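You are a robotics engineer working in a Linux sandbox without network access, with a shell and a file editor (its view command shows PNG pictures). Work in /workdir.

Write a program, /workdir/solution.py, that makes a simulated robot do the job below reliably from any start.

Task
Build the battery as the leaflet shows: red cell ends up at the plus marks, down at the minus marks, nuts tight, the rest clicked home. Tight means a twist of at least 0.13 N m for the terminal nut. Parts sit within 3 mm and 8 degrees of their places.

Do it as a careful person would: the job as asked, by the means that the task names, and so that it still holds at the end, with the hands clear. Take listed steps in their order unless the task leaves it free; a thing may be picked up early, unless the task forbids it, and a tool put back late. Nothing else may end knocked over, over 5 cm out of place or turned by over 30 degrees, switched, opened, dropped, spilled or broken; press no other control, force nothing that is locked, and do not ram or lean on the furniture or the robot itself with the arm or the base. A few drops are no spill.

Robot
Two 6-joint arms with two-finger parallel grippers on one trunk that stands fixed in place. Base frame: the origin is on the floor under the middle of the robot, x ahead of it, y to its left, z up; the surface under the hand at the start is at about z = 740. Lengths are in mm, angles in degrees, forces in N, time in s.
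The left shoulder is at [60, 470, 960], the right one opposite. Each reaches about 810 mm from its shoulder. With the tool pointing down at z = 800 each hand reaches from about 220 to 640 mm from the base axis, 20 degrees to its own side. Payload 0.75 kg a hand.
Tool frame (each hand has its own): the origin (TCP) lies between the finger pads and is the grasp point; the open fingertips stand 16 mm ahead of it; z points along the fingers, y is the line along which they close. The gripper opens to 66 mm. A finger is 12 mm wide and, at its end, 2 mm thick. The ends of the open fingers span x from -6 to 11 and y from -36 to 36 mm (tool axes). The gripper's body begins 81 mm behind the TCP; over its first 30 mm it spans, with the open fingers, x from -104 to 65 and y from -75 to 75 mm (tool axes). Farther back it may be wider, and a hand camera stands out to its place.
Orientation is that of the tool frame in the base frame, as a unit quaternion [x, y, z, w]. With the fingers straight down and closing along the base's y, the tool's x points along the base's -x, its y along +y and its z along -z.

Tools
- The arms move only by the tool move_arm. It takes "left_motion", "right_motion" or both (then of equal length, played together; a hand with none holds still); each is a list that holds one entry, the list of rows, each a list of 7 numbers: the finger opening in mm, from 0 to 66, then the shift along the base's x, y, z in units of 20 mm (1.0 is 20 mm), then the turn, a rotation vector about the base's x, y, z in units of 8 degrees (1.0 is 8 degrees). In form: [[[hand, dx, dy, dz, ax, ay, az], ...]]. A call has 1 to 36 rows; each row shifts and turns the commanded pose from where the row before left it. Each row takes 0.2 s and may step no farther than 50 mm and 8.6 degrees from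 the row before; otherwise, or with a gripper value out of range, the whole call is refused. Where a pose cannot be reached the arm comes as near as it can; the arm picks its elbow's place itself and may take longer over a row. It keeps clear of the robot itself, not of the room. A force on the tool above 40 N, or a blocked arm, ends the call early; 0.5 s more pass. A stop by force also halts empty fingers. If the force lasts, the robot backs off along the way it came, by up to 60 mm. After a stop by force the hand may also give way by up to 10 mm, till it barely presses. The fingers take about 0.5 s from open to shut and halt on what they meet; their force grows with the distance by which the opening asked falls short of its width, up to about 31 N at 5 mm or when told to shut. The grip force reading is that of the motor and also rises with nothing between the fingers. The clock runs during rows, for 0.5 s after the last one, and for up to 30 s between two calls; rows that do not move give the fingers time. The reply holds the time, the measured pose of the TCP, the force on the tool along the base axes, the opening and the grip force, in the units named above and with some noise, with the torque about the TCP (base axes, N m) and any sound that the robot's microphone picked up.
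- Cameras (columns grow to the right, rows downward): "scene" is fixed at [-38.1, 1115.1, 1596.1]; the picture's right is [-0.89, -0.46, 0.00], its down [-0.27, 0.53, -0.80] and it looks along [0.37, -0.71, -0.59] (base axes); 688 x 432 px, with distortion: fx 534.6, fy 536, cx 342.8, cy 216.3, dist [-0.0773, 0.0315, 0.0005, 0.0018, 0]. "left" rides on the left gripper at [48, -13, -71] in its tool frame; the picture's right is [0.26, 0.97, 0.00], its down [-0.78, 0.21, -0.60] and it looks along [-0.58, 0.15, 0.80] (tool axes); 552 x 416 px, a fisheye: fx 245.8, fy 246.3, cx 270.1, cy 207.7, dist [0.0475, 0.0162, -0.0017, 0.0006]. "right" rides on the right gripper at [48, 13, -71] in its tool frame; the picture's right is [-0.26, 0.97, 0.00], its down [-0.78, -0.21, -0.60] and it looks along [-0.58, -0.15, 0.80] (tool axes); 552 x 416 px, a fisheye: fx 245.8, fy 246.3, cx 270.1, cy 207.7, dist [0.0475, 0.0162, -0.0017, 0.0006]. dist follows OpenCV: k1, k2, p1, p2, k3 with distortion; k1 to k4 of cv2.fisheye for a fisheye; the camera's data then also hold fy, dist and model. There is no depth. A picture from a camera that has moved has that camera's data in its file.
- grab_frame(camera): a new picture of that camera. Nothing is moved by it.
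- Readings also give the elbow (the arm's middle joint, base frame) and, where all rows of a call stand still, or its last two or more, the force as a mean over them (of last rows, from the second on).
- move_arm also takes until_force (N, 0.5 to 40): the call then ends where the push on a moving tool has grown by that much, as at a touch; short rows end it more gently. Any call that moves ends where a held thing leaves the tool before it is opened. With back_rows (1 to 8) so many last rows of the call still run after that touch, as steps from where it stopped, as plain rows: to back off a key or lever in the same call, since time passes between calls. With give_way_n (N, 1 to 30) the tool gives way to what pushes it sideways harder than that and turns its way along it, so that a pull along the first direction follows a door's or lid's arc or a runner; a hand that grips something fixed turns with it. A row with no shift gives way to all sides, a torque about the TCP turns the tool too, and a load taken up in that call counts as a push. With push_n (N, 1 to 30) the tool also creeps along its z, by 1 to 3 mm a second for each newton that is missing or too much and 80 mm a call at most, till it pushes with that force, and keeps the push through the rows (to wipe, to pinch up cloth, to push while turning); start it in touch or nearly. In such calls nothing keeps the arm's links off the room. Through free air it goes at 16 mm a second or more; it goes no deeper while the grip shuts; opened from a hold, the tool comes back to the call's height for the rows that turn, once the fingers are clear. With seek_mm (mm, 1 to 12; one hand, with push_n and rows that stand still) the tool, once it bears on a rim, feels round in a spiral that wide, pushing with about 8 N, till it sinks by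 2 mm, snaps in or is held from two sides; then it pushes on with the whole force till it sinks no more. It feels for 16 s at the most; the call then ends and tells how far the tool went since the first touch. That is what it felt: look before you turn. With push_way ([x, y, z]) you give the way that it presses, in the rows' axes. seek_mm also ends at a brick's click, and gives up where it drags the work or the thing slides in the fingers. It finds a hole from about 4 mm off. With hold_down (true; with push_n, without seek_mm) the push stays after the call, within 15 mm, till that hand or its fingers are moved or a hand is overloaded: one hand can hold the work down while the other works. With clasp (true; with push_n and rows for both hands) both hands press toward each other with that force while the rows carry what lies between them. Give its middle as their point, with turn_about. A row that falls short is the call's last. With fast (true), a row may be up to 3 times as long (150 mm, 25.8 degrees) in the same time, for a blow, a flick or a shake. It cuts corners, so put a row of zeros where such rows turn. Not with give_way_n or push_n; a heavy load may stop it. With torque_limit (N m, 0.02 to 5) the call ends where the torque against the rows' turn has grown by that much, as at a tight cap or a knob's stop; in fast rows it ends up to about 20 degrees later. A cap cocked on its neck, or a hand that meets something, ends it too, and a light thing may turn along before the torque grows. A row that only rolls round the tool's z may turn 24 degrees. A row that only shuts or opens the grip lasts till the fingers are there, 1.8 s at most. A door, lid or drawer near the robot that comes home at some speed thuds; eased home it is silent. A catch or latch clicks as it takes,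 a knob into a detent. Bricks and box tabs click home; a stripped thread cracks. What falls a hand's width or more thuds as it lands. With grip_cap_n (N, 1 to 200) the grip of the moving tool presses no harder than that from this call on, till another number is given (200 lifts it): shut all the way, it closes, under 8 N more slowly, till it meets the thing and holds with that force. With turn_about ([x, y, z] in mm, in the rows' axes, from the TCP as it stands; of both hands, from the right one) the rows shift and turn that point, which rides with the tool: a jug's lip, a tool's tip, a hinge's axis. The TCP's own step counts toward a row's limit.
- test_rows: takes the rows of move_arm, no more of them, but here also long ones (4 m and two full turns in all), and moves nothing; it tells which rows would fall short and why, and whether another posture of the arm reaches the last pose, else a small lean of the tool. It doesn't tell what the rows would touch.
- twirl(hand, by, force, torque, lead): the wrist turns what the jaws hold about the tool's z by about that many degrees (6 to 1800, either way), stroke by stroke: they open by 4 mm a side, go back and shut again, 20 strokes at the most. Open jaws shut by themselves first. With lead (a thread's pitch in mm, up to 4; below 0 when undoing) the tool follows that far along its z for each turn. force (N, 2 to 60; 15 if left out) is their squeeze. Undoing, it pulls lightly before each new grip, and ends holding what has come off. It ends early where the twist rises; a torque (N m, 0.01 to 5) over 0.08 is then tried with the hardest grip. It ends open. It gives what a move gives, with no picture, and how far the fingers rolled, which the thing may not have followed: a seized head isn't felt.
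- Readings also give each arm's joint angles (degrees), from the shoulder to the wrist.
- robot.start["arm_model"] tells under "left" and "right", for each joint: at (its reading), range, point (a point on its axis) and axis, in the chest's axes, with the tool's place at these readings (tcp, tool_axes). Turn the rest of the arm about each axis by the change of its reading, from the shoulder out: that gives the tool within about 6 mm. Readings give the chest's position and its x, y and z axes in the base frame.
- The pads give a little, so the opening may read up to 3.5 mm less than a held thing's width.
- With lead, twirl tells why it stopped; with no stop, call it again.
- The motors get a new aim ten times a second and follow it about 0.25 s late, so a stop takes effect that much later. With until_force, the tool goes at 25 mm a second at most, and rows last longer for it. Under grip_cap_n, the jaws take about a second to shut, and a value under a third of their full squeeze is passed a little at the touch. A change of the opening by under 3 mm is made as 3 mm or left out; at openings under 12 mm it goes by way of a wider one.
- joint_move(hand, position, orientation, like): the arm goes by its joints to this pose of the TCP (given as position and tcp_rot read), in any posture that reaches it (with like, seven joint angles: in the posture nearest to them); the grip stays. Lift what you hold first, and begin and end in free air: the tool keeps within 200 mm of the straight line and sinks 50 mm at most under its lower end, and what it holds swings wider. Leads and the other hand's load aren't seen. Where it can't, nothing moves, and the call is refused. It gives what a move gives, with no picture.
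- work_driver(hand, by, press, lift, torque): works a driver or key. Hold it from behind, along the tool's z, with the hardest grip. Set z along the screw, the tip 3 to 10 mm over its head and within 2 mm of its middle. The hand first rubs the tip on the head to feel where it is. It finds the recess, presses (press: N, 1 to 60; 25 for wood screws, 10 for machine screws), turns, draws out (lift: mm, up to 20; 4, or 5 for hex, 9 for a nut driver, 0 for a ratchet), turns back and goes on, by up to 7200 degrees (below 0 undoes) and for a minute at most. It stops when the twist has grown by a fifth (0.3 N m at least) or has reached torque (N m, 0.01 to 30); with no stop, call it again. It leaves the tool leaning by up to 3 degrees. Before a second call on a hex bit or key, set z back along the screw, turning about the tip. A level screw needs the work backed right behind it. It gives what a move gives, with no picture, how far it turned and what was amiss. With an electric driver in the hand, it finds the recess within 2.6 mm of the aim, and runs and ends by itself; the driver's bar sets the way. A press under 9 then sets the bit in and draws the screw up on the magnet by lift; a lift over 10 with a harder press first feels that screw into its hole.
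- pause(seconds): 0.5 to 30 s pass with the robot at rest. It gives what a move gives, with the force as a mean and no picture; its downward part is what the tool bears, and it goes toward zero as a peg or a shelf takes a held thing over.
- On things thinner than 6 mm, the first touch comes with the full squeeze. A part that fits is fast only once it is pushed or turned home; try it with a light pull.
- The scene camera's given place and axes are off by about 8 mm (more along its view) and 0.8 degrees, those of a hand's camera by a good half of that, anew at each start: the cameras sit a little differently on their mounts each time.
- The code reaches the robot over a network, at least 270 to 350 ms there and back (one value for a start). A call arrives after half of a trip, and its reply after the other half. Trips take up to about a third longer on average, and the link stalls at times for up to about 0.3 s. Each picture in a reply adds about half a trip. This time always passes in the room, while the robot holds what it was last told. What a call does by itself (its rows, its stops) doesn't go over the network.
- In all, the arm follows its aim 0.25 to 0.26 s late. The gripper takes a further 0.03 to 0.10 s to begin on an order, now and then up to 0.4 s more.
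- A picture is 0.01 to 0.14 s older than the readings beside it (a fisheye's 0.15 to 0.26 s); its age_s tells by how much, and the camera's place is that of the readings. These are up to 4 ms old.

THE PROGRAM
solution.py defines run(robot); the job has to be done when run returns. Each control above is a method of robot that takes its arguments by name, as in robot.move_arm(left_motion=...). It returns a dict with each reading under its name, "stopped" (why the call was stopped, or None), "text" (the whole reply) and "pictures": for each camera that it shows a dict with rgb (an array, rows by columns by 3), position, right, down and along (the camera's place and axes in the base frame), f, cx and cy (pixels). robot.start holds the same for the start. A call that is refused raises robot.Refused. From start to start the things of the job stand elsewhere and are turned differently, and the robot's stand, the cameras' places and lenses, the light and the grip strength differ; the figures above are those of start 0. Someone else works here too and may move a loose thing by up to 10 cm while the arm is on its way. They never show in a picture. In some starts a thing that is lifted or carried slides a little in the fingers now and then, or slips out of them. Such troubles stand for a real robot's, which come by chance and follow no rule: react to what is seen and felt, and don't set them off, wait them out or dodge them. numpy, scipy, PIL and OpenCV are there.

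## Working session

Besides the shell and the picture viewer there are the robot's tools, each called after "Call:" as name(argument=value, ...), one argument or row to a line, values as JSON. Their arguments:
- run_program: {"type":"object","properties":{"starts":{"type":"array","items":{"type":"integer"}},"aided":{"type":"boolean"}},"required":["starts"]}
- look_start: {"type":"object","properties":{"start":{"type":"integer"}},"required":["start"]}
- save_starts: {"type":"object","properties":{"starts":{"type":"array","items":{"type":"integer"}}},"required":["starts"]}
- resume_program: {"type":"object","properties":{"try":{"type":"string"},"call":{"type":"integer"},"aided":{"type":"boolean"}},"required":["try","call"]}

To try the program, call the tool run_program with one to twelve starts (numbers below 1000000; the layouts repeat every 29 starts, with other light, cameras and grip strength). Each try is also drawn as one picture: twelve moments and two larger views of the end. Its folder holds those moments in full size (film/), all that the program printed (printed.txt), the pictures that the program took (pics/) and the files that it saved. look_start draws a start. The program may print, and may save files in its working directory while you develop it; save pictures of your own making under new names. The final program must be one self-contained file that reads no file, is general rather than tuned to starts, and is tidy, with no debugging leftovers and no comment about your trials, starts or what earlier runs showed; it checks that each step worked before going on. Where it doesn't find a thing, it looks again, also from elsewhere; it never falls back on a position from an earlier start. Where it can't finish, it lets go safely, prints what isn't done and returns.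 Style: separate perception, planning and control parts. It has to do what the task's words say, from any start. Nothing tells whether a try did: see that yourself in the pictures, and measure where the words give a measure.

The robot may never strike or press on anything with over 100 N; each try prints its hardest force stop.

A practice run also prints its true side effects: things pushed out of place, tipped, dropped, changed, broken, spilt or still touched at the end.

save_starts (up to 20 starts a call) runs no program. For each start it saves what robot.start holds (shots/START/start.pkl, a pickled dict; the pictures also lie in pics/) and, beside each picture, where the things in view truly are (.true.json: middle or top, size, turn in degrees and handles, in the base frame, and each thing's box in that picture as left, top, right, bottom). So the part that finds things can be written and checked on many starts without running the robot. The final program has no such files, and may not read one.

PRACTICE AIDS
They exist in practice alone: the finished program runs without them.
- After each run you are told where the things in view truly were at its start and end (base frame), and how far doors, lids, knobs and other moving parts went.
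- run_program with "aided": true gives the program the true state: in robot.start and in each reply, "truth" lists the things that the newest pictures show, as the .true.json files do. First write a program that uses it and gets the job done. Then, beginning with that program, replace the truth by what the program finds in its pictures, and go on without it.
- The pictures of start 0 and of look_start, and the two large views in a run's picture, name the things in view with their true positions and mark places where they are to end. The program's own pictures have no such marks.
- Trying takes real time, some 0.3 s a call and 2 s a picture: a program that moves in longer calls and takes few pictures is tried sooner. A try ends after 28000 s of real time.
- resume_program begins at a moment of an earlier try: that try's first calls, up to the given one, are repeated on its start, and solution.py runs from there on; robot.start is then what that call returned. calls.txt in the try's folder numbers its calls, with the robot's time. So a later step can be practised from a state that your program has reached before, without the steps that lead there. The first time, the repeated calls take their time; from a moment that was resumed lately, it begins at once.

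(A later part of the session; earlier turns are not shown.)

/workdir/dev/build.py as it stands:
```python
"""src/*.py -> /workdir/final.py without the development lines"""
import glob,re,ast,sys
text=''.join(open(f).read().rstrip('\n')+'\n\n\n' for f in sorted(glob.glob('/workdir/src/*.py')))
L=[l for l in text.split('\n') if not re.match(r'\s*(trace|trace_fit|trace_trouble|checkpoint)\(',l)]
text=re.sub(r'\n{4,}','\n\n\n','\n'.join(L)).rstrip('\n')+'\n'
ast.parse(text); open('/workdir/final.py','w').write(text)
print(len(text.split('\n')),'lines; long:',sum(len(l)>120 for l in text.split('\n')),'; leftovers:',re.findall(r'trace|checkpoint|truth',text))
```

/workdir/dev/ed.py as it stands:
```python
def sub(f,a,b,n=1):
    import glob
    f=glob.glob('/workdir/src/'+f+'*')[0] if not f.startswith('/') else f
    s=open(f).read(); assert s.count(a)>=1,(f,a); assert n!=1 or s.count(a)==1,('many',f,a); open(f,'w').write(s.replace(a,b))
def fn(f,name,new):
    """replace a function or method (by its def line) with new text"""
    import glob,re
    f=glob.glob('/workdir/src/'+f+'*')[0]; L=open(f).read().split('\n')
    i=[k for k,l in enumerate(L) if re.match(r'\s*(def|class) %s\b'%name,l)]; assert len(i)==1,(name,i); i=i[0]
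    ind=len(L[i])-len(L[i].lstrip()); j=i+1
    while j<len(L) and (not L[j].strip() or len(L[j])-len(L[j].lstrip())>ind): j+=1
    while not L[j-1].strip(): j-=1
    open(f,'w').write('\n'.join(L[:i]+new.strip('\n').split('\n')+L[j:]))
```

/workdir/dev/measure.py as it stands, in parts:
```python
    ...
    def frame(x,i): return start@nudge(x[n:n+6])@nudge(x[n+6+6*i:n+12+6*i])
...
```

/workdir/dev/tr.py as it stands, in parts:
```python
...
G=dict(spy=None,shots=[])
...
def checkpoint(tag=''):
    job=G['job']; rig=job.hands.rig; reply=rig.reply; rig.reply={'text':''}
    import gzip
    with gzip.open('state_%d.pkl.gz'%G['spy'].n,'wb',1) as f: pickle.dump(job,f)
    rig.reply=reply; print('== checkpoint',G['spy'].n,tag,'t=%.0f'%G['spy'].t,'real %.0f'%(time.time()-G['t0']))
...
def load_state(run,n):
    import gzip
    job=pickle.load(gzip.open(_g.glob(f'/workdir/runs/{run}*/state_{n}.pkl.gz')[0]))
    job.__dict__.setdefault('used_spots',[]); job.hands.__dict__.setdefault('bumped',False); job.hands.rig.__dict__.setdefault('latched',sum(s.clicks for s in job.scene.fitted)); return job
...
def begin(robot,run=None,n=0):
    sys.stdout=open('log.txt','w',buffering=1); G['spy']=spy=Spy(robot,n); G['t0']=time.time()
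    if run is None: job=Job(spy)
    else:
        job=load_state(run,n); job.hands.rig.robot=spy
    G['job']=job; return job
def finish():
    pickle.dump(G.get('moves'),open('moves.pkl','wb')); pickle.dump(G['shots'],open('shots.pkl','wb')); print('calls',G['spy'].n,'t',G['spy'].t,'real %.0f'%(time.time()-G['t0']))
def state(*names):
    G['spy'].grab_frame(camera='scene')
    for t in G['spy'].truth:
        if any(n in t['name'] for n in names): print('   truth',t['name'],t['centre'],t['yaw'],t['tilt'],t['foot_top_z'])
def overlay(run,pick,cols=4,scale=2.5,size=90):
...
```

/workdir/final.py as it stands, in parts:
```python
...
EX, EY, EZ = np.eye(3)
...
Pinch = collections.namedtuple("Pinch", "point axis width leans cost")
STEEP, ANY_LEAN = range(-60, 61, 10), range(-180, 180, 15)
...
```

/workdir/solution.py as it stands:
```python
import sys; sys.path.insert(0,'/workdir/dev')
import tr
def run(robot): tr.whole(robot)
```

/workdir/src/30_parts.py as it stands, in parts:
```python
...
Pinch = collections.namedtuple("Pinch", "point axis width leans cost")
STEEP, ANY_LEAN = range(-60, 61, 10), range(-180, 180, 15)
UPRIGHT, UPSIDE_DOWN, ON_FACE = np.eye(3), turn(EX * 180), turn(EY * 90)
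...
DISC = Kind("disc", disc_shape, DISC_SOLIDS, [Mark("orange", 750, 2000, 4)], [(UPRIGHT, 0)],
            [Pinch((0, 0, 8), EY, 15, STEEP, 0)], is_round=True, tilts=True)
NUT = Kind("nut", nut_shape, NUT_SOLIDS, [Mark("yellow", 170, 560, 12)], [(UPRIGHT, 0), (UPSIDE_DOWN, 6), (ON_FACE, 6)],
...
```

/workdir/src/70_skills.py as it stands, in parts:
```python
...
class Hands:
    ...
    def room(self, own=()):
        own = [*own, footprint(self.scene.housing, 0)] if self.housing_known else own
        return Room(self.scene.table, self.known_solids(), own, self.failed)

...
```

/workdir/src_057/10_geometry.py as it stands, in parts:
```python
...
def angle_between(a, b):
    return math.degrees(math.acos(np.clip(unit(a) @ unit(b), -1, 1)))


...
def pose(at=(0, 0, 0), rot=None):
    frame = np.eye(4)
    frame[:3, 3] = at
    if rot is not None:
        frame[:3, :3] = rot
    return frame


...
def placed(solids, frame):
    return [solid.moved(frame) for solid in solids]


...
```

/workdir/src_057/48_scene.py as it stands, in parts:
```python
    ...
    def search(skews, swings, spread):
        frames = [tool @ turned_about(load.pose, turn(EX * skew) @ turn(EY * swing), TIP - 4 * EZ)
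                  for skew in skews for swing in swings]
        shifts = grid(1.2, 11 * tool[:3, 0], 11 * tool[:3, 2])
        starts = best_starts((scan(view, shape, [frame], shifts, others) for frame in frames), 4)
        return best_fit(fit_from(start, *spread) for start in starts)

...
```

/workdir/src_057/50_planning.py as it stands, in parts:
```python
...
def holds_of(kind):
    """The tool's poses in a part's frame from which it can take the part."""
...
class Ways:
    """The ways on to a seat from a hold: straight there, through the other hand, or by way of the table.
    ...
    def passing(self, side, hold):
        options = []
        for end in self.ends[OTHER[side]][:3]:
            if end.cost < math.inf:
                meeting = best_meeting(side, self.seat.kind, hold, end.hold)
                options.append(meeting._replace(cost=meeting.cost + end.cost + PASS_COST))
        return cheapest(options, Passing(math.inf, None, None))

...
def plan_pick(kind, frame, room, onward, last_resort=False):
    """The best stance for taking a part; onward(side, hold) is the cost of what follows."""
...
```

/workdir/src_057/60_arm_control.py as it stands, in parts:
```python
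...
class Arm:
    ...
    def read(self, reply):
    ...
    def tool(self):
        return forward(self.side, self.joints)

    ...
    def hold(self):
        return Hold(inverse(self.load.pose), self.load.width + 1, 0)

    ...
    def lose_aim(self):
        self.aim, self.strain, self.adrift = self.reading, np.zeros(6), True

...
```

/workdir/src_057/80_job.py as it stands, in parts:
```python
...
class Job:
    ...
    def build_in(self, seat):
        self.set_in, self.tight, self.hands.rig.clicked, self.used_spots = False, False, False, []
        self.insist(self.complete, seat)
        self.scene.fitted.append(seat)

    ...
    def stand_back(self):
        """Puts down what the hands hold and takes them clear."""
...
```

View /workdir/runs/064_start1071/film.png

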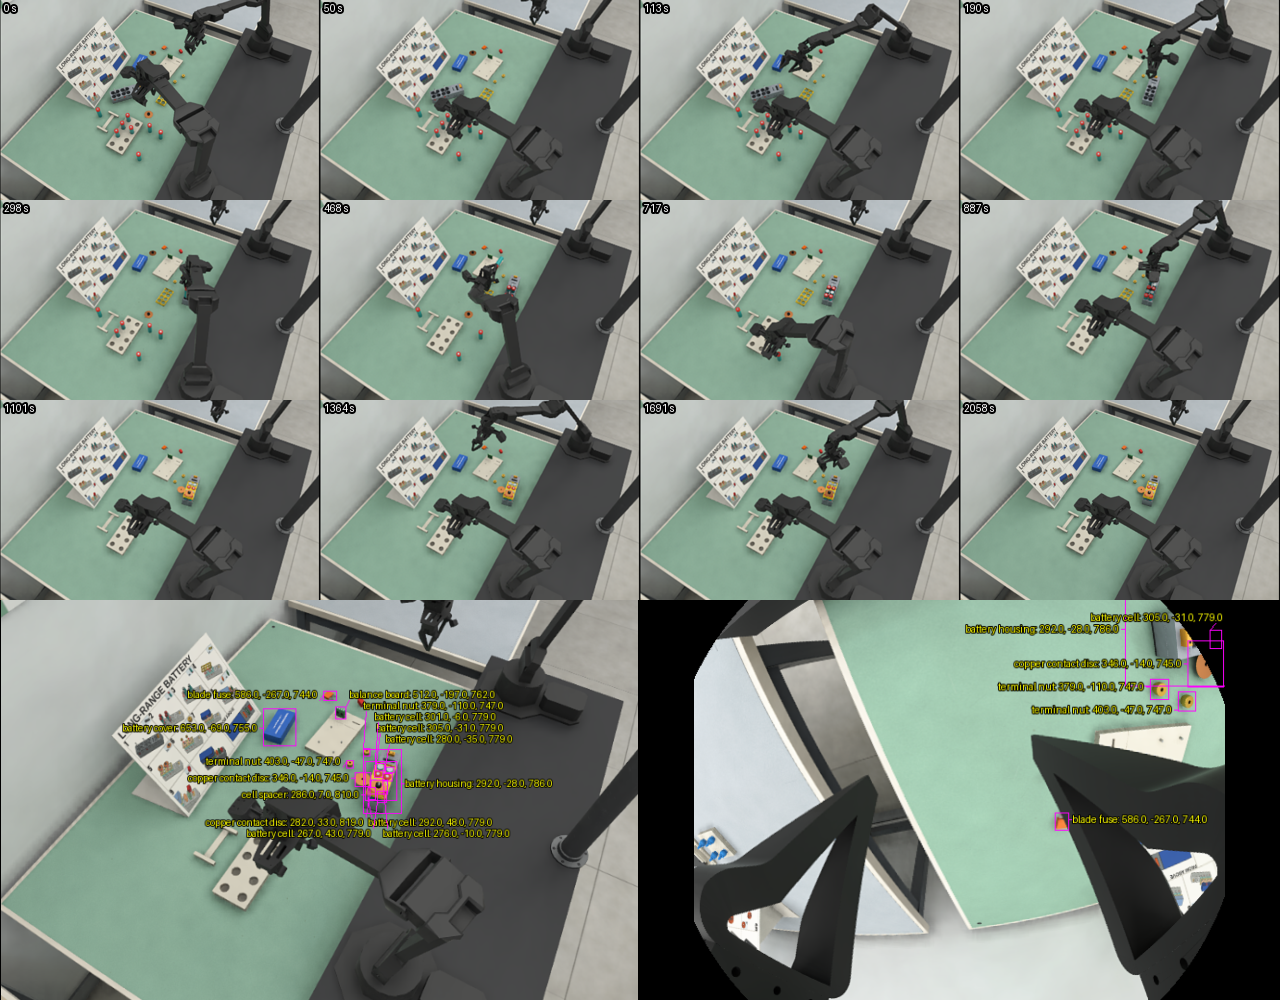

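```bash
cd /workdir; cat > dev/t_drops.py <<'E'
import glob,re,collections
C=collections.Counter(); n=0; L=collections.defaultdict(list)
for f in sorted(glob.glob('/workdir/runs/0[2-9]*/log.txt')):
    T=open(f).read().split('\n'); n+=any('RESULT' in l for l in T)
    for i,l in enumerate(T):
        m=re.match(r'!! #\d+ Trouble the (\w+) slipped out',l)
        if m:
            k=m.group(1); C[k]+=1
            nxt=[x for x in T[i:i+60] if re.search(r'(again|askew|look) %s .*sup (0\.[6-9]|1\.)'%k,x)]
            where=l.split('|')[1].split()
            L[k].append((f.split('/')[-2],[w.split(':')[0] for w in where][-5:-2],nxt and re.findall(r'\[[^\]]*\]|tilt \S+',nxt[0])[0::2]))
print(n,C)
for k in L:
    if k!='cell':
        print(k)
        for x in L[k]: print('   ',x)
E
python dev/t_drops.py; cat src/50_planning.py
```

```text
110 Counter({'cell': 19, 'nut': 5, 'disc': 4, 'spacer': 2, 'cover': 2, 'housing': 2})
spacer
    ('036_start8', ['fit', 'approach', 'travel'], ['[369.7 60.1 749.1]', 'tilt 1/0'])
    ('059_start140', ['pick', 'take', 'rise'], ['[487.4 481.5 747.6]', 'tilt 0/0'])
nut
    ('039_start21', ['survey', 'survey', 'travel'], ['[244.9 268.0 752.8]', 'tilt 88/90'])
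    ('044_start67', ['pick', 'take', 'rise'], ['[396.2 -58.0 748.0]', 'tilt 0/0'])
    ('048_start99', ['pick', 'take', 'rise'], ['[528.1 43.9 754.7]', 'tilt 90/90'])
    ('059_start144', ['pick', 'take', 'rise'], ['[483.4 -176.7 771.4]', 'tilt 110/90'])
    ('064_start1060', ['pick', 'take', 'rise'], ['[388.4 -69.3 745.4]', 'tilt 0/0'])
cover
    ('044_start86', ['pick', 'take', 'rise'], ['[247.5 -163.9 755.5]', 'tilt 0/0'])
    ('048_start103', ['pick', 'take', 'rise'], ['[635.7 -226.6 751.4]', 'tilt 1/0'])
disc
    ('048_start105', ['fit', 'approach', 'travel'], ['[429.5 -46.2 745.1]', 'tilt 2/0'])
    ('048_start91', ['pick', 'take', 'rise'], ['[610.7 -332.7 746.0]', 'tilt 1/0'])
    ('053_start121', ['pick', 'take', 'rise'], ['[571.6 47.8 745.6]', 'tilt 2/0'])
    ('064_start1071', ['fit', 'approach', 'travel'], ['[344.6 -15.9 749.0]', 'tilt 178/180'])
housing
    ('048_start99', ['move_housing', 'take', 'rise'], ['[348.3 132.9 786.0]', 'tilt 1/0'])
    ('059_start140', ['move_housing', 'put_down', 'travel'], ['[327.0 -19.9 786.9]', 'tilt 0/0'])
# ======================================================================================
# PLANNING 1: holds, stances and routes of the hands
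# ======================================================================================

SAFE_HEIGHT = TALLEST + 12
TRUNK_FRONT, TRUNK_TOP, LEAFLET_FOOT = 192.0, 852.0, 710.0
TRUNK = Solid.box((-100, TRUNK_FRONT - 20), (-400, 400), (0, TRUNK_TOP - 20))
MEETING_POINT = np.array([370.0, 0.0, 975.0])
PASS_COST, PUT_DOWN_COST = 5.0, 10.0
JOINT_MARGIN = np.array([4, 2.5, 4, 4, 4, 4])
OTHER = {"left": "right", "right": "left"}

Hold = collections.namedtuple("Hold", "tool width cost")
Stance = collections.namedtuple("Stance", "cost side hold tool opening")
Passing = collections.namedtuple("Passing", "cost frame hold")
Push = collections.namedtuple("Push", "cost side tools frames")
NO_STANCE = Stance(math.inf, None, None, None, None)


def cheapest(options, default=NO_STANCE):
    return min(options, key=lambda option: option.cost, default=default)


def tips_at(point, rot):
    return pose(point - rot @ TIP, rot)


@functools.cache
def holds_of(kind):
    """The tool's poses in a part's frame from which it can take the part."""
    holds = []
    for pinch in kind.pinches:
        for lean, roll in itertools.product(pinch.leans, (0, 180) if len(kind.twins) == 1 else (0,)):
            rot = turn(pinch.axis * lean) @ turn_onto(EY, pinch.axis) @ DOWN @ turn(EZ * roll)
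            tool = tips_at(pinch.point + rot[:, 2] * (4 - 2.5 * abs(math.sin(math.radians(2 * lean)))), rot)
            body = [solid.distance(carry(inverse(tool), kind.corners)).min() for solid in HAND_BODY]
            beside = distance_to(kind.solids, carry(tool, hand_points(round(pinch.width + 14))))
            if min(body) > 6 and beside.min() > 0.04 * kind.radius:
                holds.append(Hold(tool, pinch.width, pinch.cost))
    return holds


def strain(side, tool):
    """How awkward a pose is for an arm; infinite if it cannot take the pose and lift from it."""
    span = max(norm(wrist_of(side, tool) + lift * EZ) for lift in (0, 35))
    if span > LONGEST_SPAN - 3:
        return math.inf
    x, _, z = carry(tool, hand_points(50)).T
    if ((x < TRUNK_FRONT) & (z < TRUNK_TOP)).any():
        return math.inf
    q = joints_for(side, tool)
    if not within_limits(q, JOINT_MARGIN) or q[4] < 12 or span < 200:
        return math.inf
    return (0.05 * max(span - 540, 0) + 0.02 * max(300 - span, 0) + 0.1 * max(30 - q[4], 0)
            + 0.02 * max(abs(q[3]) - 60, 0) + 0.004 * abs(q[5])
            + 0.15 * max((x - 0.25 * (z - TABLE)).max() - LEAFLET_FOOT, 0))


class Room:
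    """Tells how crowded the hand would be: by known solids, and by what the pictures do not show to be free.

    own holds the solids of the part that the hand is after, failed the poses in which it had no luck.
    """

    def __init__(self, table, solids, own=(), failed=()):
        self.table, self.solids, self.own, self.failed = table, list(solids), list(own), list(failed)

    def blocked(self, points):
        unknown = np.flatnonzero(points[:, 2] < TABLE + TALLEST)
        unknown = unknown[distance_to(self.solids + self.own, points[unknown]) > 3]
        blocked = np.zeros(len(points), bool)
        blocked[unknown] = ~self.table.free(points[unknown] + 2 * EZ)
        return blocked

    def crowding(self, tools, opening):
        hand = hand_points(round(opening))
        points = np.concatenate([carry(tool, hand) for tool in tools])
        margin = np.tile(0.06 * (TIP[2] - hand[:, 2]), len(tools))
        clearance = np.minimum(distance_to(self.solids, points), points[:, 2] - TABLE + 2 - 0.5 * margin) - margin
        clearance = clearance.reshape(len(tools), -1).min(1)
        cost = np.where(clearance < 0, math.inf, 0.7 * np.maximum(3 - clearance, 0))
        possible = np.repeat(clearance >= 0, len(hand))
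        blocked = np.zeros(len(points))
        blocked[possible] = self.blocked(points[possible])
        for failed in self.failed:
            cost += [3 * all(norm(off) < 25 for off in gap(failed, tool)) for tool in tools]
        return cost + 0.8 * blocked.reshape(len(tools), -1).sum(1)


def from_above(tool):
    return tool[2, 2] < -0.45 and abs(tool[2, 1]) < 0.45


def best_stance(side, hold, frames, room, spares, cant=0):
    """The best way for an arm to have a hold on a part at one of these poses, its fingers open by a spare.

    With a cant the hand also leans sideways, and the part squares itself as the fingers shut.
    """
    tools = [turned_about(hold.tool, turn(hold.tool[:3, 0] * cant), carry(hold.tool, 10 * EZ))] * len(frames)
    tools = list(filter(from_above, map(np.matmul, frames, tools)))
    costs = np.array([strain(side, tool) + 0.04 * angle_between(tool[:3, 2], -EZ) + hold.cost for tool in tools])
    tools, costs = list(itertools.compress(tools, costs < math.inf)), costs[costs < math.inf]
    options = []
    for rank, spare in enumerate(spares if tools else ()):
        opening = min(hold.width + spare, OPEN)
        totals = costs + room.crowding(tools, opening) + rank + 0.2 * abs(cant)
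        options.append(Stance(totals.min(), side, hold, tools[totals.argmin()], opening))
    return cheapest(options)


def twins_at(kind, frame):
    return [frame @ twin for twin in kind.twins]


def outline_of(kind, frame):
    """Points all over what a part covers of the table."""
    low, high = kind.corners.min(0), kind.corners.max(0)
    spans = [np.linspace(a, b, 2 + int(b - a) // 12) for a, b in zip(low, high)]
    points = carry(frame, list(itertools.product(*spans)))
    return np.unique(np.round(points[:, :2]), axis=0)


def hands_clash(first, second):
    """Whether two hands with these holds on one part come too near each other, open or shut."""
    for (one, other), spare in itertools.product(((first, second), (second, first)), (0, 12)):
        points = carry(inverse(other.tool) @ one.tool, hand_points(round(one.width + spare)))
        if (distance_to(finger_solids(other.width), points).min() < 1.5 or distance_to(HAND_BODY, points).min() < 15):
            return True
    return False


def best_meeting(side, kind, hold, other_hold):
    """The best pose in the air at which the other hand can take a part over, and its hold."""
    options = []
    for twin in kind.twins[::3] if kind.is_round else kind.twins:
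        second = other_hold._replace(tool=twin @ other_hold.tool)
        ways = hold.tool[:3, 2], second.tool[:3, 2]
        if angle_between(*ways) < 115 or hands_clash(hold, second):
            continue
        middle = (hold.tool[:3, 3] + second.tool[:3, 3]) / 2
        for roll in range(0, 360, 30):
            rot = turn(EY * roll) @ turn_onto(ways[0] - ways[1], -SIGN[side] * EY)
            frame = pose(MEETING_POINT - rot @ middle, rot)
            cost = 0.02 * (180 - angle_between(*ways))
            for who, tool in ((side, frame @ hold.tool), (OTHER[side], frame @ second.tool)):
                cost += strain(who, tool) + 3 * max(tool[2, 2], 0) + 0.02 * kind.radius * abs(tool[2, 0])
            options.append(Passing(cost, frame, second))
    return cheapest(options, Passing(math.inf, None, None))


class Ways:
    """The ways on to a seat from a hold: straight there, through the other hand, or by way of the table.

    The last is the dearer, the more often the part has been put down already.
    """

    def __init__(self, seat, housing, room, put_downs=0):
        self.seat, self.room, self.put_downs = seat, room, put_downs
        self.frames = twins_at(seat.kind, shifted(housing @ seat.pose, seat.release * EZ))
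        self.ends = {side: sorted((self.direct(side, hold) for hold in holds_of(seat.kind)), key=lambda end: end.cost)
                     for side in SIDES}

    def direct(self, side, hold):
        lean = angle_between((self.frames[0] @ hold.tool)[:3, 2], -EZ)
        if lean > self.seat.most_lean:
            return NO_STANCE
        stance = best_stance(side, hold, self.frames, self.room, (6,))
        cost = stance.cost + 0.04 * lean
        if self.seat.kind is CELL:
            sight = angle_between(carry(hold.tool, nominal_mount(side)[:3, 3]) - CELL.middle, self.seat.pose[2, :3])
            cost += 0.7 * max(17 - sight, 0)
        return stance._replace(cost=cost)

    def next_holds(self, side):
        """The arms and holds with which the part should be taken again after this arm has put it down."""
        costs = [(end.cost + put_down_cost(self.seat.kind, end.hold, -0.6) - 0.5 * (end.side == side), end)
                 for ends in self.ends.values() for end in ends if end.cost < math.inf]
        return [end for cost, end in sorted(costs, key=lambda option: option[0])[:6] if cost < math.inf]

    def passing(self, side, hold):
        options = []
        for end in self.ends[OTHER[side]][:3]:
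            if end.cost < math.inf:
                meeting = best_meeting(side, self.seat.kind, hold, end.hold)
                options.append(meeting._replace(cost=meeting.cost + end.cost + PASS_COST))
        return cheapest(options, Passing(math.inf, None, None))

    def aside(self, hold):
        return PUT_DOWN_COST * (1 + self.put_downs) + put_down_cost(self.seat.kind, hold)

    def cost(self, side, hold):
        direct = self.direct(side, hold).cost
        if direct < PASS_COST:
            return direct
        return min(direct, self.passing(side, hold).cost, self.aside(hold))


def fits_over_table(tool, steep=-0.69):
    """Whether the hand can have this pose over the plane z = 0, with its fingers side by side."""
    return tool[2, 2] < steep and abs(tool[2, 1]) < 0.1 and carry(tool, BODY_CORNERS)[:, 2].min() > 6.5


def put_down_cost(kind, hold, steep=-0.69):
    """The cost of the best rest in which a hand with this hold can have a part on the table."""
    return min((cost for rest, cost in kind.rests for twin in kind.twins
                if fits_over_table(rest @ twin @ hold.tool, steep)), default=math.inf)


def plan_pick(kind, frame, room, onward, last_resort=False):
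    """The best stance for taking a part; onward(side, hold) is the cost of what follows."""
    best, onward_costs = NO_STANCE, {}
    for least, cants in ((0, (0,)), (5, (-5, 5, -10, 10)), (15, (-15, 15))):
        if best.cost > PUT_DOWN_COST + 4 * least or (kind.is_long and least < 15):
            stances = [best_stance(side, hold, twins_at(kind, frame), room, (14, 9), cant)
                       for side, hold, cant in itertools.product(SIDES, holds_of(kind), cants)
                       if last_resort or abs(cant) <= kind.most_cant]
            for stance in sorted(stances, key=lambda stance: stance.cost):
                if stance.cost < best.cost:
                    key = stance.side, id(stance.hold)
                    if key not in onward_costs:
                        onward_costs[key] = onward(stance.side, stance.hold)
                    best = cheapest([best, stance._replace(cost=stance.cost + onward_costs[key])])
    return best


def plan_touch(point, room):
    """The best stance for the shut fingertips at a point, from above."""
    frames = [flat_pose(point, yaw) for yaw in range(0, 360, 15)]
    holds = [Hold(tips_at(0 * EZ, turn(EY * lean) @ DOWN), 0, 0.05 * abs(lean)) for lean in range(-45, 46, 15)]
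    return cheapest(best_stance(side, hold, frames, room, (0,)) for side in SIDES for hold in holds)


def slide_step(kind, frame, point, step):
    """The motion of a part while one of its points is pushed by a short step."""
    lever = (point - carry(frame, kind.middle)) * [1, 1, 0]
    spin = np.cross(lever, step) / (0.6 * kind.radius**2 + lever @ lever)
    return shifted(turned_about(pose(), turn(np.degrees(spin)), point), step)


def hooks(kind, frame, way):
    """Places for the shut fingertips that slide a part one way: in one of its holes, or close behind it."""
    if kind is SPACER:
        return carry(frame, [(x - BLOCK_MIDDLE, y, 3) for x, y in HOLES])
    middle = np.array([*carry(frame, kind.middle)[:2], TABLE + min(1.3 * kind.middle[2], 19)])
    solids, across, places = placed(kind.solids, frame), np.cross(EZ, way), []
    for aside in np.linspace(-0.75, 0.75, 15) * kind.radius if kind.is_long else (0,):
        line = middle + across * aside + np.outer(np.arange(-kind.radius - 20, kind.radius), way)
        distances = distance_to(solids, line)
        met = np.argmax(distances < 0)
        broad = distance_to(solids, line[met] + 5 * way + np.outer((-5, 5), across)).max() < 0
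        if broad and distances[met - 16] > 12.5:
            places.append(line[met - 16])
    return places


def pushes_by(side, kind, frame, room):
    """The ways in which an arm can slide a part. The fingertips follow its turn, and straighten up as they near."""
    outward = heading(carry(frame, kind.middle) - SHOULDER[side])
    solids, slack = ([], 7) if kind is SPACER else (placed(kind.solids, frame), 9)
    rots = [turn(EZ * (outward + skew)) @ turn(-EY * lean) @ DOWN @ turn(EZ * roll)
            for lean, skew in [(lean, 0) for lean in (0, 20, 30, 37, 43, 49)] + [(55, -15), (55, 15)]
            for roll in (-90, 0, 90)]
    for way in (bearing(heading(frame[:3, 1]) + angle) for angle in range(0, 360, 30)):
        for place in hooks(kind, frame, way):
            tools = [tips_at(place, rot) for rot in rots if strain(side, tips_at(place, rot)) < math.inf]
            tools = [tool for tool in tools if distance_to(solids, carry(tool, hand_points(0))).min() > 0]
            if not tools:
                continue
            costs = room.crowding(tools, 0) + [strain(side, tool) + 2 * tool[2, 2] for tool in tools]
            start, step = tools[costs.argmin()], slide_step(kind, frame, place + (slack + 6) * way, 10 * way)
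            straighten = turn_vector(turn_onto(start[:3, 2], -EZ))
            motions = list(itertools.accumulate([pose()] + [step] * 19, np.matmul))
            for rate in (0, 0.04):
                path = [tips_at(carry(motion, place + slack * way), turn(rate * k * straighten) @ start[:3, :3])
                        for k, motion in enumerate(motions)]
                strains = np.maximum.accumulate([strain(side, tool) for tool in path[3::2]])
                for count, worst in zip(range(4, 21, 2), strains):
                    frames = [motion @ frame for motion in motions[:count]]
                    yield Push(costs.min() + worst + 0.15 * count - 10 * rate, side, [start] + path[:count], frames)


def remoteness(kind, frame):
    """By how much an arm has to reach beyond its ease for the nearest hold on a part."""
    tools = [twin @ hold.tool for twin in twins_at(kind, frame)[::1 + kind.is_round] for hold in holds_of(kind)]
    tools = [tool for tool in tools if fits_over_table(shifted(tool, -TABLE * EZ), -0.6)]
    wrists = [(wrist_of(side, tool), tool[:3, 1]) for tool in tools for side in SIDES]
    reaches = [norm(wrist[:2]) - 0.3 * wrist[2] - 25 * abs(unit(wrist) @ closing) for wrist, closing in wrists]
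    return max(min(reaches, default=0) - 575, 0)


def plan_push(kind, frame, room, ahead=1):
    """How to slide a part that cannot be taken to where it can, looking so many more pushes ahead."""
    def with_room(push):
        swept = np.insert(np.vstack([outline_of(kind, each) for each in push.frames[1::2]]), 2, TABLE + 2, 1)
        blocked = room.blocked(swept) & (distance_to(room.own, swept) > 18) | (distance_to(room.solids, swept) < 5)
        return push._replace(cost=push.cost + 2 * blocked.sum() + room.crowding(push.tools[2::2], 0).max())

    def guess(push):
        return push.cost + 0.3 * remoteness(kind, push.frames[-1])

    def with_sequel(push):
        after = push.frames[-1]
        there = Room(room.table, room.solids, room.own + placed(kind.solids, after))
        left = remoteness(kind, after)
        nearer = left < remoteness(kind, frame) - 20
        sequel = min(plan_pick(kind, after, there, lambda *_: 0).cost, 20 if nearer else math.inf) + 0.5 * left
        if left and ahead:
            sequel = min(sequel, plan_push(kind, after, there, ahead - 1).cost)
        return push._replace(cost=push.cost + sequel)

    pushes = [push for side in SIDES for push in pushes_by(side, kind, frame, room) if push.cost < math.inf]
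    by_way = {}
    for push in sorted(map(with_room, sorted(pushes, key=guess)[:100 + 200 * ahead]), key=guess):
        by_way.setdefault(round(heading(gap(*push.tools[:2])[0])), push)
    best = cheapest(map(with_sequel, list(by_way.values())[:2 + 6 * ahead]), Push(math.inf, None, [], []))
    return best._replace(tools=best.tools[:12], frames=best.frames[:11])


def raised(side, tool, outline):
    """The pose lifted until the hand and its load clear everything on the table."""
    return within_reach(side, shifted(tool, max(TABLE + SAFE_HEIGHT - carry(tool, outline)[:, 2].min(), 0) * EZ))


def plan_route(side, q, target, outline):
    """Joint angles up to the safe height, across and straight down to a pose."""
    start, path = forward(side, q), [q]
    if raised(side, start, outline)[2, 3] > start[2, 3] + 3:
        path += straight_path(side, q, raised(side, start, outline), 25)
    above = raised(side, target, outline)
    for q in joint_path(side, path[-1], joints_for(side, above)):
        path.append(joints_for(side, raised(side, forward(side, q), outline), q))
    if above[2, 3] > target[2, 3] + 0.5:
        path += straight_path(side, path[-1], target, 25)
    return path[1:]


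def plan_view(side, mount, q, target, outline, solids, before, distance):
    """A safe pose from which the hand's camera sees a point past the solids, unlike the camera's poses before."""
    options, around = [], target + grid(20, 20 * EX, 20 * EY)
    solids = [solid for solid in solids + [TRUNK] if solid.distance(target) > 12]
    for lean, roll, slant in itertools.product((0, 15, 30, 45), range(0, 360, 45), (18, 28)):
        rot = turn(EZ * heading(target - SHOULDER[side])) @ turn(-EY * lean) @ DOWN @ turn(EZ * roll)
        ray = rot @ turn(-EY * slant) @ unit([0, 0.1 * SIGN[side], 1])
        if ray[2] > -0.5:
            continue
        tool = pose(target - ray * distance - rot @ mount[:3, 3], rot)
        back = max(TABLE + SAFE_HEIGHT - carry(tool, outline)[:, 2].min(), 0) / -ray[2]
        tool = shifted(tool, -ray * back)
        cost = (0.3 * strain(side, tool) + 0.02 * back + 0.05 * max(angle_between(ray, -EZ) - 22, 0) + 0.01 * lean
                + 0.004 * np.abs(joints_for(side, tool) - q).max() + 0.02 * slant)
        if cost < math.inf:
            cost += 8 * np.mean(np.any([solid.hides(carry(tool, mount[:3, 3]), around, 0) for solid in solids], 0))
        for eye in before:
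            cost += 0.1 * max(35 - angle_between(ray, target - eye[:3, 3]), 0)
            cost += 0.03 * max(70 - norm(gap(eye, tool @ mount)[1]), 0)
        options.append(Stance(cost, side, None, tool, OPEN))
    return cheapest(options)
```

```bash
cd /workdir/dev; cat > e5.py <<'E'
from ed import *
sub('30','''            [Pinch((0, 0, 8), EY, 15, STEEP, 0)], is_round=True, tilts=True)''','''            [Pinch((0, 0, 8), EY, 15, STEEP, 0), Pinch((0, 0, 4.5), EY, 45, FROM_BELOW, 0)], is_round=True, tilts=True)''')
sub('30','''STEEP, ANY_LEAN = range(-60, 61, 10), range(-180, 180, 15)''','''STEEP, FROM_BELOW, ANY_LEAN = range(-60, 61, 10), range(130, 231, 10), range(-180, 180, 15)''')
E
PYTHONPATH=. python e5.py; cat > t_rim.py <<'E'
from tr import *
job=load_state('064_start1071',581); h=job.hands
print([(round(angle_between(x.tool[:3,2],-EZ)),x.width) for x in holds_of(DISC)])
seat=SEATS[len(job.scene.fitted)]
ways=Ways(seat,job.scene.housing,h.room())
for at in ([344,-14],[500,0],[600,-300],[650,200],[300,-300],[700,0]):
    F=pose([*at,751],UPSIDE_DOWN); room=h.room(placed(DISC.solids,F)); t=time.time()
    s=plan_pick(DISC,F,room,ways.cost); print(at,s.cost,s.side,s.opening,s.tool[:3,2] if s.side else '',s.tool[:3,1] if s.side else '','%.1fs'%(time.time()-t))
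    if s.side:
        p=ways.passing(s.side,s.hold); print('   pass',p.cost,p.frame[:3,2],(p.frame@s.hold.tool)[:3,2],(p.frame@p.hold.tool)[:3,2],angle_between((p.frame@s.hold.tool)[:3,1],(p.frame@p.hold.tool)[:3,1]))
overlay('064_start1071',[176,177,195,235],4,2.5,70)
E
python t_rim.py
```

```text
[(50, 15), (40, 15), (30, 15), (20, 15), (10, 15), (0, 15), (10, 15), (20, 15), (30, 15), (40, 15), (50, 15), (130, 45), (140, 45), (150, 45), (160, 45), (170, 45), (180, 45), (170, 45), (160, 45), (150, 45), (140, 45), (130, 45)]
[344, -14] 9.935360488292918 left 59 [-0.45 -0.45 -0.77] [-0.71  0.71 -0.  ] 1.5s
   pass 7.784868465530687 [ 0.26 -0.94  0.22] [-0.26 -0.94 -0.22] [-0.26  0.94 -0.22] 135.0
[500, 0] 9.256498942876933 left 59 [ 0.35 -0.35 -0.87] [ 0.71  0.71 -0.  ] 1.2s
   pass 8.00083875693217 [ 0.18 -0.97  0.18] [-0.18 -0.97 -0.18] [-0.18  0.97 -0.18] 45.00000000000003
[600, -300] 9.61011553365089 right 59 [ 0.15 -0.09 -0.98] [-0.5  -0.87  0.  ] 1.0s
   pass 8.692458155554496 [ 0.09  1.   -0.01] [-0.09  1.    0.01] [-0.09 -1.    0.01] 180.0
[650, 200] 9.5594060581384 left 59 [ 0.43 -0.25 -0.87] [ 0.5   0.87 -0.  ] 0.6s
   pass 8.00083875693217 [ 0.18 -0.97  0.18] [-0.18 -0.97 -0.18] [-0.18  0.97 -0.18] 45.00000000000003
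[300, -300] 8.955355383693687 right 59 [ 0. -0. -1.] [-0.26  0.97 -0.  ] 1.1s
   pass 8.671168437563008 [-0.  1. -0.] [ 0.  1. -0.] [ 0. -1.  0.] 180.0
[700, 0] inf None None   0.1s
```

View /workdir/tmp/a.png

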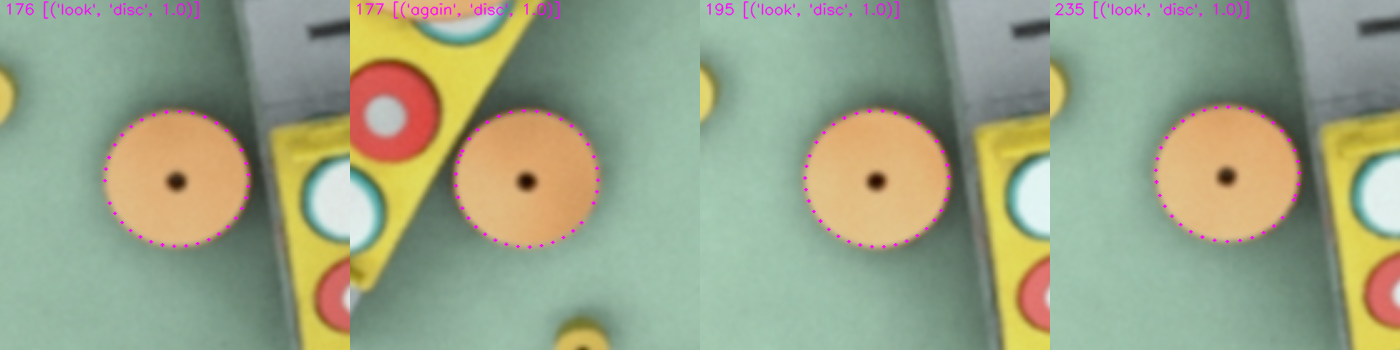

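```bash
cd /workdir/dev; cat >> tr.py <<'E'
def after_drop(robot,run,n,call):
    job=begin(robot,run,n); G['spy'].n=call
    for a in job.arms.values():
        a.read(robot.start); a.lose_aim(); a.parked=False; a.load=None; a.opening=min(a.width+1,66)
    job.hands.table_known=False
    return job
def dropped(robot,run,n,call,count=1):
    job=after_drop(robot,run,n,call)
    try:
        for seat in SEATS[len(job.scene.fitted):][:count]: job.build_in(seat); checkpoint(seat.name)
        state('disc'); job.stand_back(); print('RESULT',len(job.scene.fitted),'clicks',G['spy'].clicks)
    except Exception: traceback.print_exc(file=sys.stdout); print('RESULT crash')
    finally: finish()
E
cd ..; printf "import sys; sys.path.insert(0,'/workdir/dev')\nimport tr\ndef run(robot): tr.dropped(robot,'064_start1071',581,598)\n" > solution.py; sed -n 596,600p runs/064_start1071/calls.txt | cut -c1-120
```

```text
596 1084.6 s move_arm
597 1089.5 s move_arm
598 1093.3 s move_arm
599 1094.3 s joint_move
600 1095.3 s joint_move
```

Call:
resume_program(
  try="064_start1071",
  call=598,
  aided=true,
)

```text
start 1071: the program ran to its end; ended at 1288 s after 109 calls; force stops 0; side effects: none; picture: runs/065_start1071/film.png
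truly, at the start (base frame, mm): battery housing middle [595.0, 161.0, 786.0], turned -131.0 degrees; battery cell middle [342.0, 448.0, 775.0], turned -135.0 degrees; battery cell middle [307.0, 300.0, 775.0], turned -172.0 degrees; battery cell middle [444.0, 350.0, 779.0], turned -90.0 degrees; battery cell middle [373.0, 294.0, 775.0], turned -164.0 degrees; battery cell middle [649.0, 344.0, 775.0], turned -83.0 degrees; battery cell middle [496.0, 400.0, 779.0], turned -90.0 degrees; battery cell middle [496.0, 350.0, 779.0], turned -90.0 degrees; battery cell middle [496.0, 300.0, 779.0], turned -90.0 degrees; cell spacer middle [406.0, 71.0, 746.0], turned -92.0 degrees; copper contact disc middle [428.0, 212.0, 746.0], turned -70.0 degrees; copper contact disc middle [634.0, -192.0, 746.0], turned -105.0 degrees; terminal nut middle [403.0, -47.0, 747.0], turned -151.0 degrees; terminal nut middle [379.0, -110.0, 747.0], turned 51.0 degrees; battery cover middle [653.0, -69.0, 755.0], turned 97.0 degrees; balance board middle [512.0, -197.0, 762.0], turned -94.0 degrees
truly, at the end (base frame, mm): battery housing middle [292.0, -28.0, 786.0], turned -81.0 degrees; battery cell middle [280.0, -34.0, 779.0], turned -155.0 degrees; battery cell middle [297.0, 23.0, 779.0], turned -86.0 degrees; battery cell middle [292.0, 48.0, 779.0], turned 159.0 degrees; battery cell middle [271.0, 19.0, 779.0], turned -125.0 degrees; battery cell middle [305.0, -30.0, 779.0], turned 61.0 degrees; battery cell middle [301.0, -6.0, 779.0], turned 129.0 degrees; battery cell middle [276.0, -10.0, 779.0], turned -141.0 degrees; battery cell middle [267.0, 44.0, 779.0], turned -140.0 degrees; cell spacer middle [286.0, 7.0, 810.0], turned -80.0 degrees; copper contact disc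 middle [282.0, 34.0, 819.0], turned -109.0 degrees; copper contact disc middle [291.0, -20.0, 819.0], turned -20.0 degrees; terminal nut middle [403.0, -47.0, 747.0], turned -151.0 degrees; terminal nut middle [379.0, -110.0, 747.0], turned 51.0 degrees; battery cover middle [653.0, -69.0, 755.0], turned 97.0 degrees; balance board middle [512.0, -197.0, 762.0], turned -94.0 degrees
```

```bash
cd /workdir; cut -c1-190 runs/065_start1071/log.txt
```

```text
  #630 housing right 0.86 341 [1.4 -0.8 1.1 -1.2 -0.3 0.2] H [290.3 -28.6 -80.0] off [1.3 0.2 -0.2 -3.3 0.2 3.4]
  #632 housing right 0.86 347 [0.3 -0.3 0.8 -0.2 -0.2 -0.6] H [290.3 -28.8 -80.2] off [1.3 0.2 -0.2 -3.3 0.1 3.4]
  #634 look disc s14 sup 1.00 36 [344.4 -16.3 748.7] err [-1.6 -2.3 3.7] tilt 178/180 
  #636 again disc s15 sup 1.00 36 [343.4 -14.7 747.0] err [-2.6 -0.7 2.0] tilt 179/180 
  #636 pick 9.9 left 59 [-0.5 -0.5 -0.8]
  #639 hover disc s16 sup 1.00 36 [343.8 -15.0 747.1] err [-2.2 -1.0 2.1] tilt 179/180 
  #642 grip 44.4 45 [-0.9 0.4 1.8 -0.2 0.2 0.1]
  #644 held disc s17 sup 1.00 30 [342.2 -13.1 855.9] err [-2.8 -0.1 0.9] tilt 179/179 [-0.2 0.1 0.3 0.3 0.4 -0.0]
  #644 ways inf 7.7 inf
  #647 held disc s18 sup 1.00 30 [361.0 -0.9 974.5] err [-3.0 1.1 0.5] tilt 90/89 [0.1 -0.0 -0.2 -0.6 -0.8 0.0]
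  #652 offered disc s19 sup 1.00 49 [361.9 -2.0 975.4] err [-2.1 -1.0 0.4] tilt 89/89 [0.9 0.2 1.4 -0.4 -0.3 -0.0]
  #656 offered disc s20 sup 0.96 45 [362.0 -1.4 976.3] err [-2.0 -1.4 1.3] tilt 90/89 [0.9 0.4 -0.5 0.0 -0.3 -0.0]
  #661 grip 15.4 15 [-1.1 -0.9 -0.5 -0.2 -0.1 0.1]
  #665 held disc s21 sup 0.85 33 [362.8 0.7 974.3] err [-2.2 -1.3 1.3] tilt 90/89 [0.7 -0.9 -0.8 0.8 0.9 0.0]
  #667 held disc s22 sup 0.87 34 [288.0 -21.5 861.9] err [-1.0 -0.5 0.9] tilt 0/0 [-0.1 0.3 0.3 0.1 0.3 0.0]
  #667 housing right 0.85 200 [-0.2 0.5 0.0 -0.3 -0.1 -0.3] H [290.4 -28.6 -80.3] off [1.3 0.2 -0.2 -3.4 0.1 3.4]
  #669 held disc s23 sup 0.87 34 [287.5 -20.0 847.2] err [-1.5 -2.0 1.2] tilt 0/1 [-0.1 0.1 0.2 -0.1 0.1 -0.0]
  #669 aim housing s23 sup 0.81 182 [290.4 -28.6 786.1] err [-1.6 -0.6 0.1] tilt 0/0 yaw 0.5 [0.5 -0.6 0.0 -0.1 -0.1 0.1]
  #669 place [-1.3 -1.9 27.7]
  #672 held disc s24 sup 0.82 32 [289.7 -20.7 842.2] err [-2.3 -2.7 1.2] tilt 1/1 [-0.0 -0.0 -0.0 0.1 0.2 0.0]
  #672 aim housing s24 sup 0.86 176 [290.0 -29.1 786.1] err [-2.0 -1.1 0.1] tilt 1/0 yaw 0.6 [0.4 -0.5 0.1 -0.0 -0.1 0.1]
  #672 place [-0.5 0.7 22.6]
  #676 held disc s25 sup 0.90 36 [287.7 -24.2 839.4] err [-2.3 -2.2 1.4] tilt 1/1 [-0.1 0.1 0.2 -0.1 -0.1 -0.0]
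  #676 aim housing s25 sup 0.76 166 [290.4 -28.7 785.9] err [-1.6 -0.7 -0.1] tilt 1/0 yaw 0.4 [-0.2 0.5 -0.3 -0.0 -0.1 -0.2]
  #676 place [3.0 -2.4 20.0]
  #678 lower 16.4 [-0.6 0.3 19.0] F [-5.9 -10.7 3.1]
  #679 lower 12.0 [-2.2 1.5 17.9] F [0.5 -0.7 8.2]
  #680 held disc s26 sup 0.97 35 [290.6 -19.2 836.8] err [-1.4 -1.2 0.8] tilt 13/12 [-1.4 1.2 -0.2 9.1 9.0 0.1]
  #680 aim housing s26 sup 0.84 173 [290.5 -28.6 786.4] err [-1.5 -0.6 0.4] tilt 1/0 yaw 0.7 [-0.1 -0.0 0.6 -0.0 0.0 0.2]
  #680 place [-0.5 0.7 17.0]
Once more: the disc has swung in the fingers.
!! #680 Trouble the disc has swung in the fingers | complete:235 fit:251 insert:138 is_caught:122 measure:74
  #683 held disc s27 sup 0.97 35 [291.7 -17.7 866.3] err [-2.3 -1.7 1.3] tilt 13/12 [-0.1 0.3 0.2 0.2 -0.0 -0.0]
  #685 held disc s28 sup 1.00 36 [289.2 -17.1 866.3] err [-1.8 -1.1 0.3] tilt 1/2 [0.0 0.1 0.1 0.2 -0.1 0.0]
  #685 housing right 0.79 194 [0.4 -1.0 -0.1 -1.2 -0.4 0.2] H [290.4 -28.6 -80.2] off [1.3 0.2 -0.2 -3.4 0.1 3.4]
  #687 held disc s29 sup 0.97 35 [289.2 -20.4 850.6] err [-1.8 -1.4 2.6] tilt 1/2 [0.0 -0.2 -0.1 0.1 0.0 0.0]
  #687 aim housing s29 sup 0.81 169 [290.7 -28.5 787.1] err [-1.3 -0.5 1.1] tilt 1/0 yaw 1.0 [0.1 0.1 1.2 -0.0 -0.1 -0.0]
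  #687 place [-0.2 -1.4 30.1]
  #691 held disc s30 sup 0.97 35 [291.0 -21.3 840.0] err [-2.0 -1.3 1.0] tilt 1/2 [0.1 -0.1 -0.2 -0.1 -0.2 0.0]
  #691 aim housing s30 sup 0.82 164 [290.0 -28.4 786.6] err [-2.0 -0.4 0.6] tilt 1/0 yaw 0.8 [-0.2 -0.5 -0.4 0.2 0.0 -0.2]
  #691 place [1.1 1.1 19.9]
  #695 held disc s31 sup 0.94 34 [289.3 -19.7 842.6] err [-1.7 -0.7 0.6] tilt 1/2 [0.1 -0.2 -0.2 0.0 -0.1 0.0]
  #695 aim housing s31 sup 0.79 163 [290.0 -28.1 786.4] err [-2.0 -0.1 0.4] tilt 1/0 yaw 0.7 [-0.2 0.2 -0.3 0.2 -0.1 -0.1]
  #695 place [-0.4 -0.2 22.9]
  #696 lower 15.9 [-0.0 0.6 18.4] F [0.6 0.4 1.2]
  #697 lower 11.4 [-0.1 0.8 16.7] F [-0.9 -2.0 8.1]
  #698 lower 13.7 [1.1 -0.7 12.6] F [0.9 0.2 2.0]
  #699 lower 5.6 [0.8 0.4 6.4] F [-0.3 -0.4 1.3]
  #700 lower -0.6 [-0.0 0.2 2.8] F [0.3 -0.8 1.7]
  #701 lower -1.5 [-0.3 0.4 0.3] F [0.7 0.8 4.8]
  #702 release [0.5 -0.3 0.2] [-1.6 -3.2 2.2]
  #703 released 836.3 [-1.4 -2.0 1.0]
  #705 housing right 0.85 204 [-0.3 -0.3 0.7 -0.5 0.2 0.0] H [290.5 -28.4 -80.2] off [1.3 0.2 -0.2 -3.4 0.1 3.4]
  #705 seated disc s32 sup 0.96 46 [289.2 -21.1 820.1] err [-1.8 -1.1 1.1] tilt 0/0 [-0.2 -0.3 -0.1 0.9 -0.5 -0.0]
== checkpoint 705 disc t=1283 real 244
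   truth copper contact disc [282.0, 34.0, 819.0] -109.0 0 [814.0, 825.0]
   truth copper contact disc [291.0, -20.0, 819.0] -20.0 0 [814.0, 825.0]
RESULT 11 clicks 0
calls 707 t 1288.3 real 249
```

```bash
cd /workdir/dev; cat > e6.py <<'E'
from ed import *
sub('30','''            [Pinch((0, 0, 8), EY, 15, STEEP, 0), Pinch((0, 0, 4.5), EY, 45, FROM_BELOW, 0)], is_round=True, tilts=True)''','''            [Pinch((0, 0, 8), EY, 15, STEEP, 0), Pinch((0, 0, 4.5), EY, 45, FROM_BELOW, 0)],
            is_round=True, tilts=True)''')
E
PYTHONPATH=. python e6.py; python build.py; cd ..; rm -rf src_065; cp -r src src_065; diff final_057.py final.py; awk 'length>120' final.py | wc -l; grep -n "trace\|checkpoint\|open(\|pickle\|truth" final.py; head -20 final.py
```

```text
2898 lines; long: 0 ; leftovers: []
270a271
>     "copper": (13, 36, 0.42, 1.1, 0.22, 9),
282a284,285
> # What a colour turns into where glare is too much for the camera
> GLARE = {"copper": (28, 90, 0.27, 0.57, 0.60, 9)}
298,300c301,303
<     h0, h1, s0, s1, v0, v1 = COLOURS[colour]
<     return (ramp(hue, h0, 8) * ramp(-hue, -h1, 8) * ramp(sat, s0, 0.14) * ramp(-sat, -s1, 0.1)
<             * ramp(val, v0, 0.1) * ramp(-val, -v1, 0.16))
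---
>     return np.max([ramp(hue, h0, 8) * ramp(-hue, -h1, 8) * ramp(sat, s0, 0.14) * ramp(-sat, -s1, 0.1)
>                    * ramp(val, v0, 0.1) * ramp(-val, -v1, 0.16)
>                    for h0, h1, s0, s1, v0, v1 in filter(None, (COLOURS[colour], GLARE.get(colour)))], 0)
329c332
<         self.side, self.motors = side, motors
---
>         self.side, self.motors, self.brightest = side, motors, 255 * MAT_COLOUR / mat
775c778
<     edges = rod_edges(eye, 22.5, (0, 2), "orange", 36) + rod_edges(eye, 7.6, (2, 11), "dark?", 20)
---
>     edges = rod_edges(eye, 22.5, (0, 2), "copper", 36) + rod_edges(eye, 7.6, (2, 11), "dark?", 20)
827c830
< STEEP, ANY_LEAN = range(-60, 61, 10), range(-180, 180, 15)
---
> STEEP, FROM_BELOW, ANY_LEAN = range(-60, 61, 10), range(130, 231, 10), range(-180, 180, 15)
873c876,877
<             [Pinch((0, 0, 8), EY, 15, STEEP, 0)], is_round=True, tilts=True)
---
>             [Pinch((0, 0, 8), EY, 15, STEEP, 0), Pinch((0, 0, 4.5), EY, 45, FROM_BELOW, 0)],
>             is_round=True, tilts=True)
986a991
>         masks["orange"] |= (likeness(view.hsv, "copper") > 0.5) & (view.rgb[..., 0] > 0.96 * view.brightest[0])
2101,2107c2106,2115
<         fit = best_fit(find_part(view, kind, at) for at in near[:2] or [spot])
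<         if not fit.good(0.45):
<             return None
<         view = self.look_at(arm, carry(fit.pose, kind.middle), [view.eye])
<         fit = max(refit(view, kind, fit), find_part(view, kind, carry(fit.pose, kind.middle), 6), key=Fit.good)
<         fit.pose = shifted(fit.pose, max(TABLE - kind.bottom(levelled(kind, fit)), 0) * EZ)
<         return fit if fit.good() else None
---
>         first = best_fit(find_part(view, kind, at) for at in near[:2] or [spot])
>         middle, eyes = carry(first.pose, kind.middle), []
>         for _ in range(first.good(0.45) + first.good(0.7)):
>             eyes.append(view.eye)
>             view = self.look_at(arm, middle, eyes)
>             fit = max(refit(view, kind, first), find_part(view, kind, middle, 6), key=Fit.good)
>             if fit.good():
>                 fit.pose = shifted(fit.pose, max(TABLE - kind.bottom(levelled(kind, fit)), 0) * EZ)
>                 return fit
>         return None
0
"""Builds the long-range battery of the leaflet with two arms, guided by the hand cameras."""

import collections
import contextlib
import copy
import functools
import itertools
import math
import re

import cv2
import numpy as np
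from scipy.spatial import ConvexHull
from scipy.spatial.transform import Rotation


# ======================================================================================
# GEOMETRY: poses are 4 x 4 matrices, lengths are in mm, angles in degrees
# ======================================================================================
```

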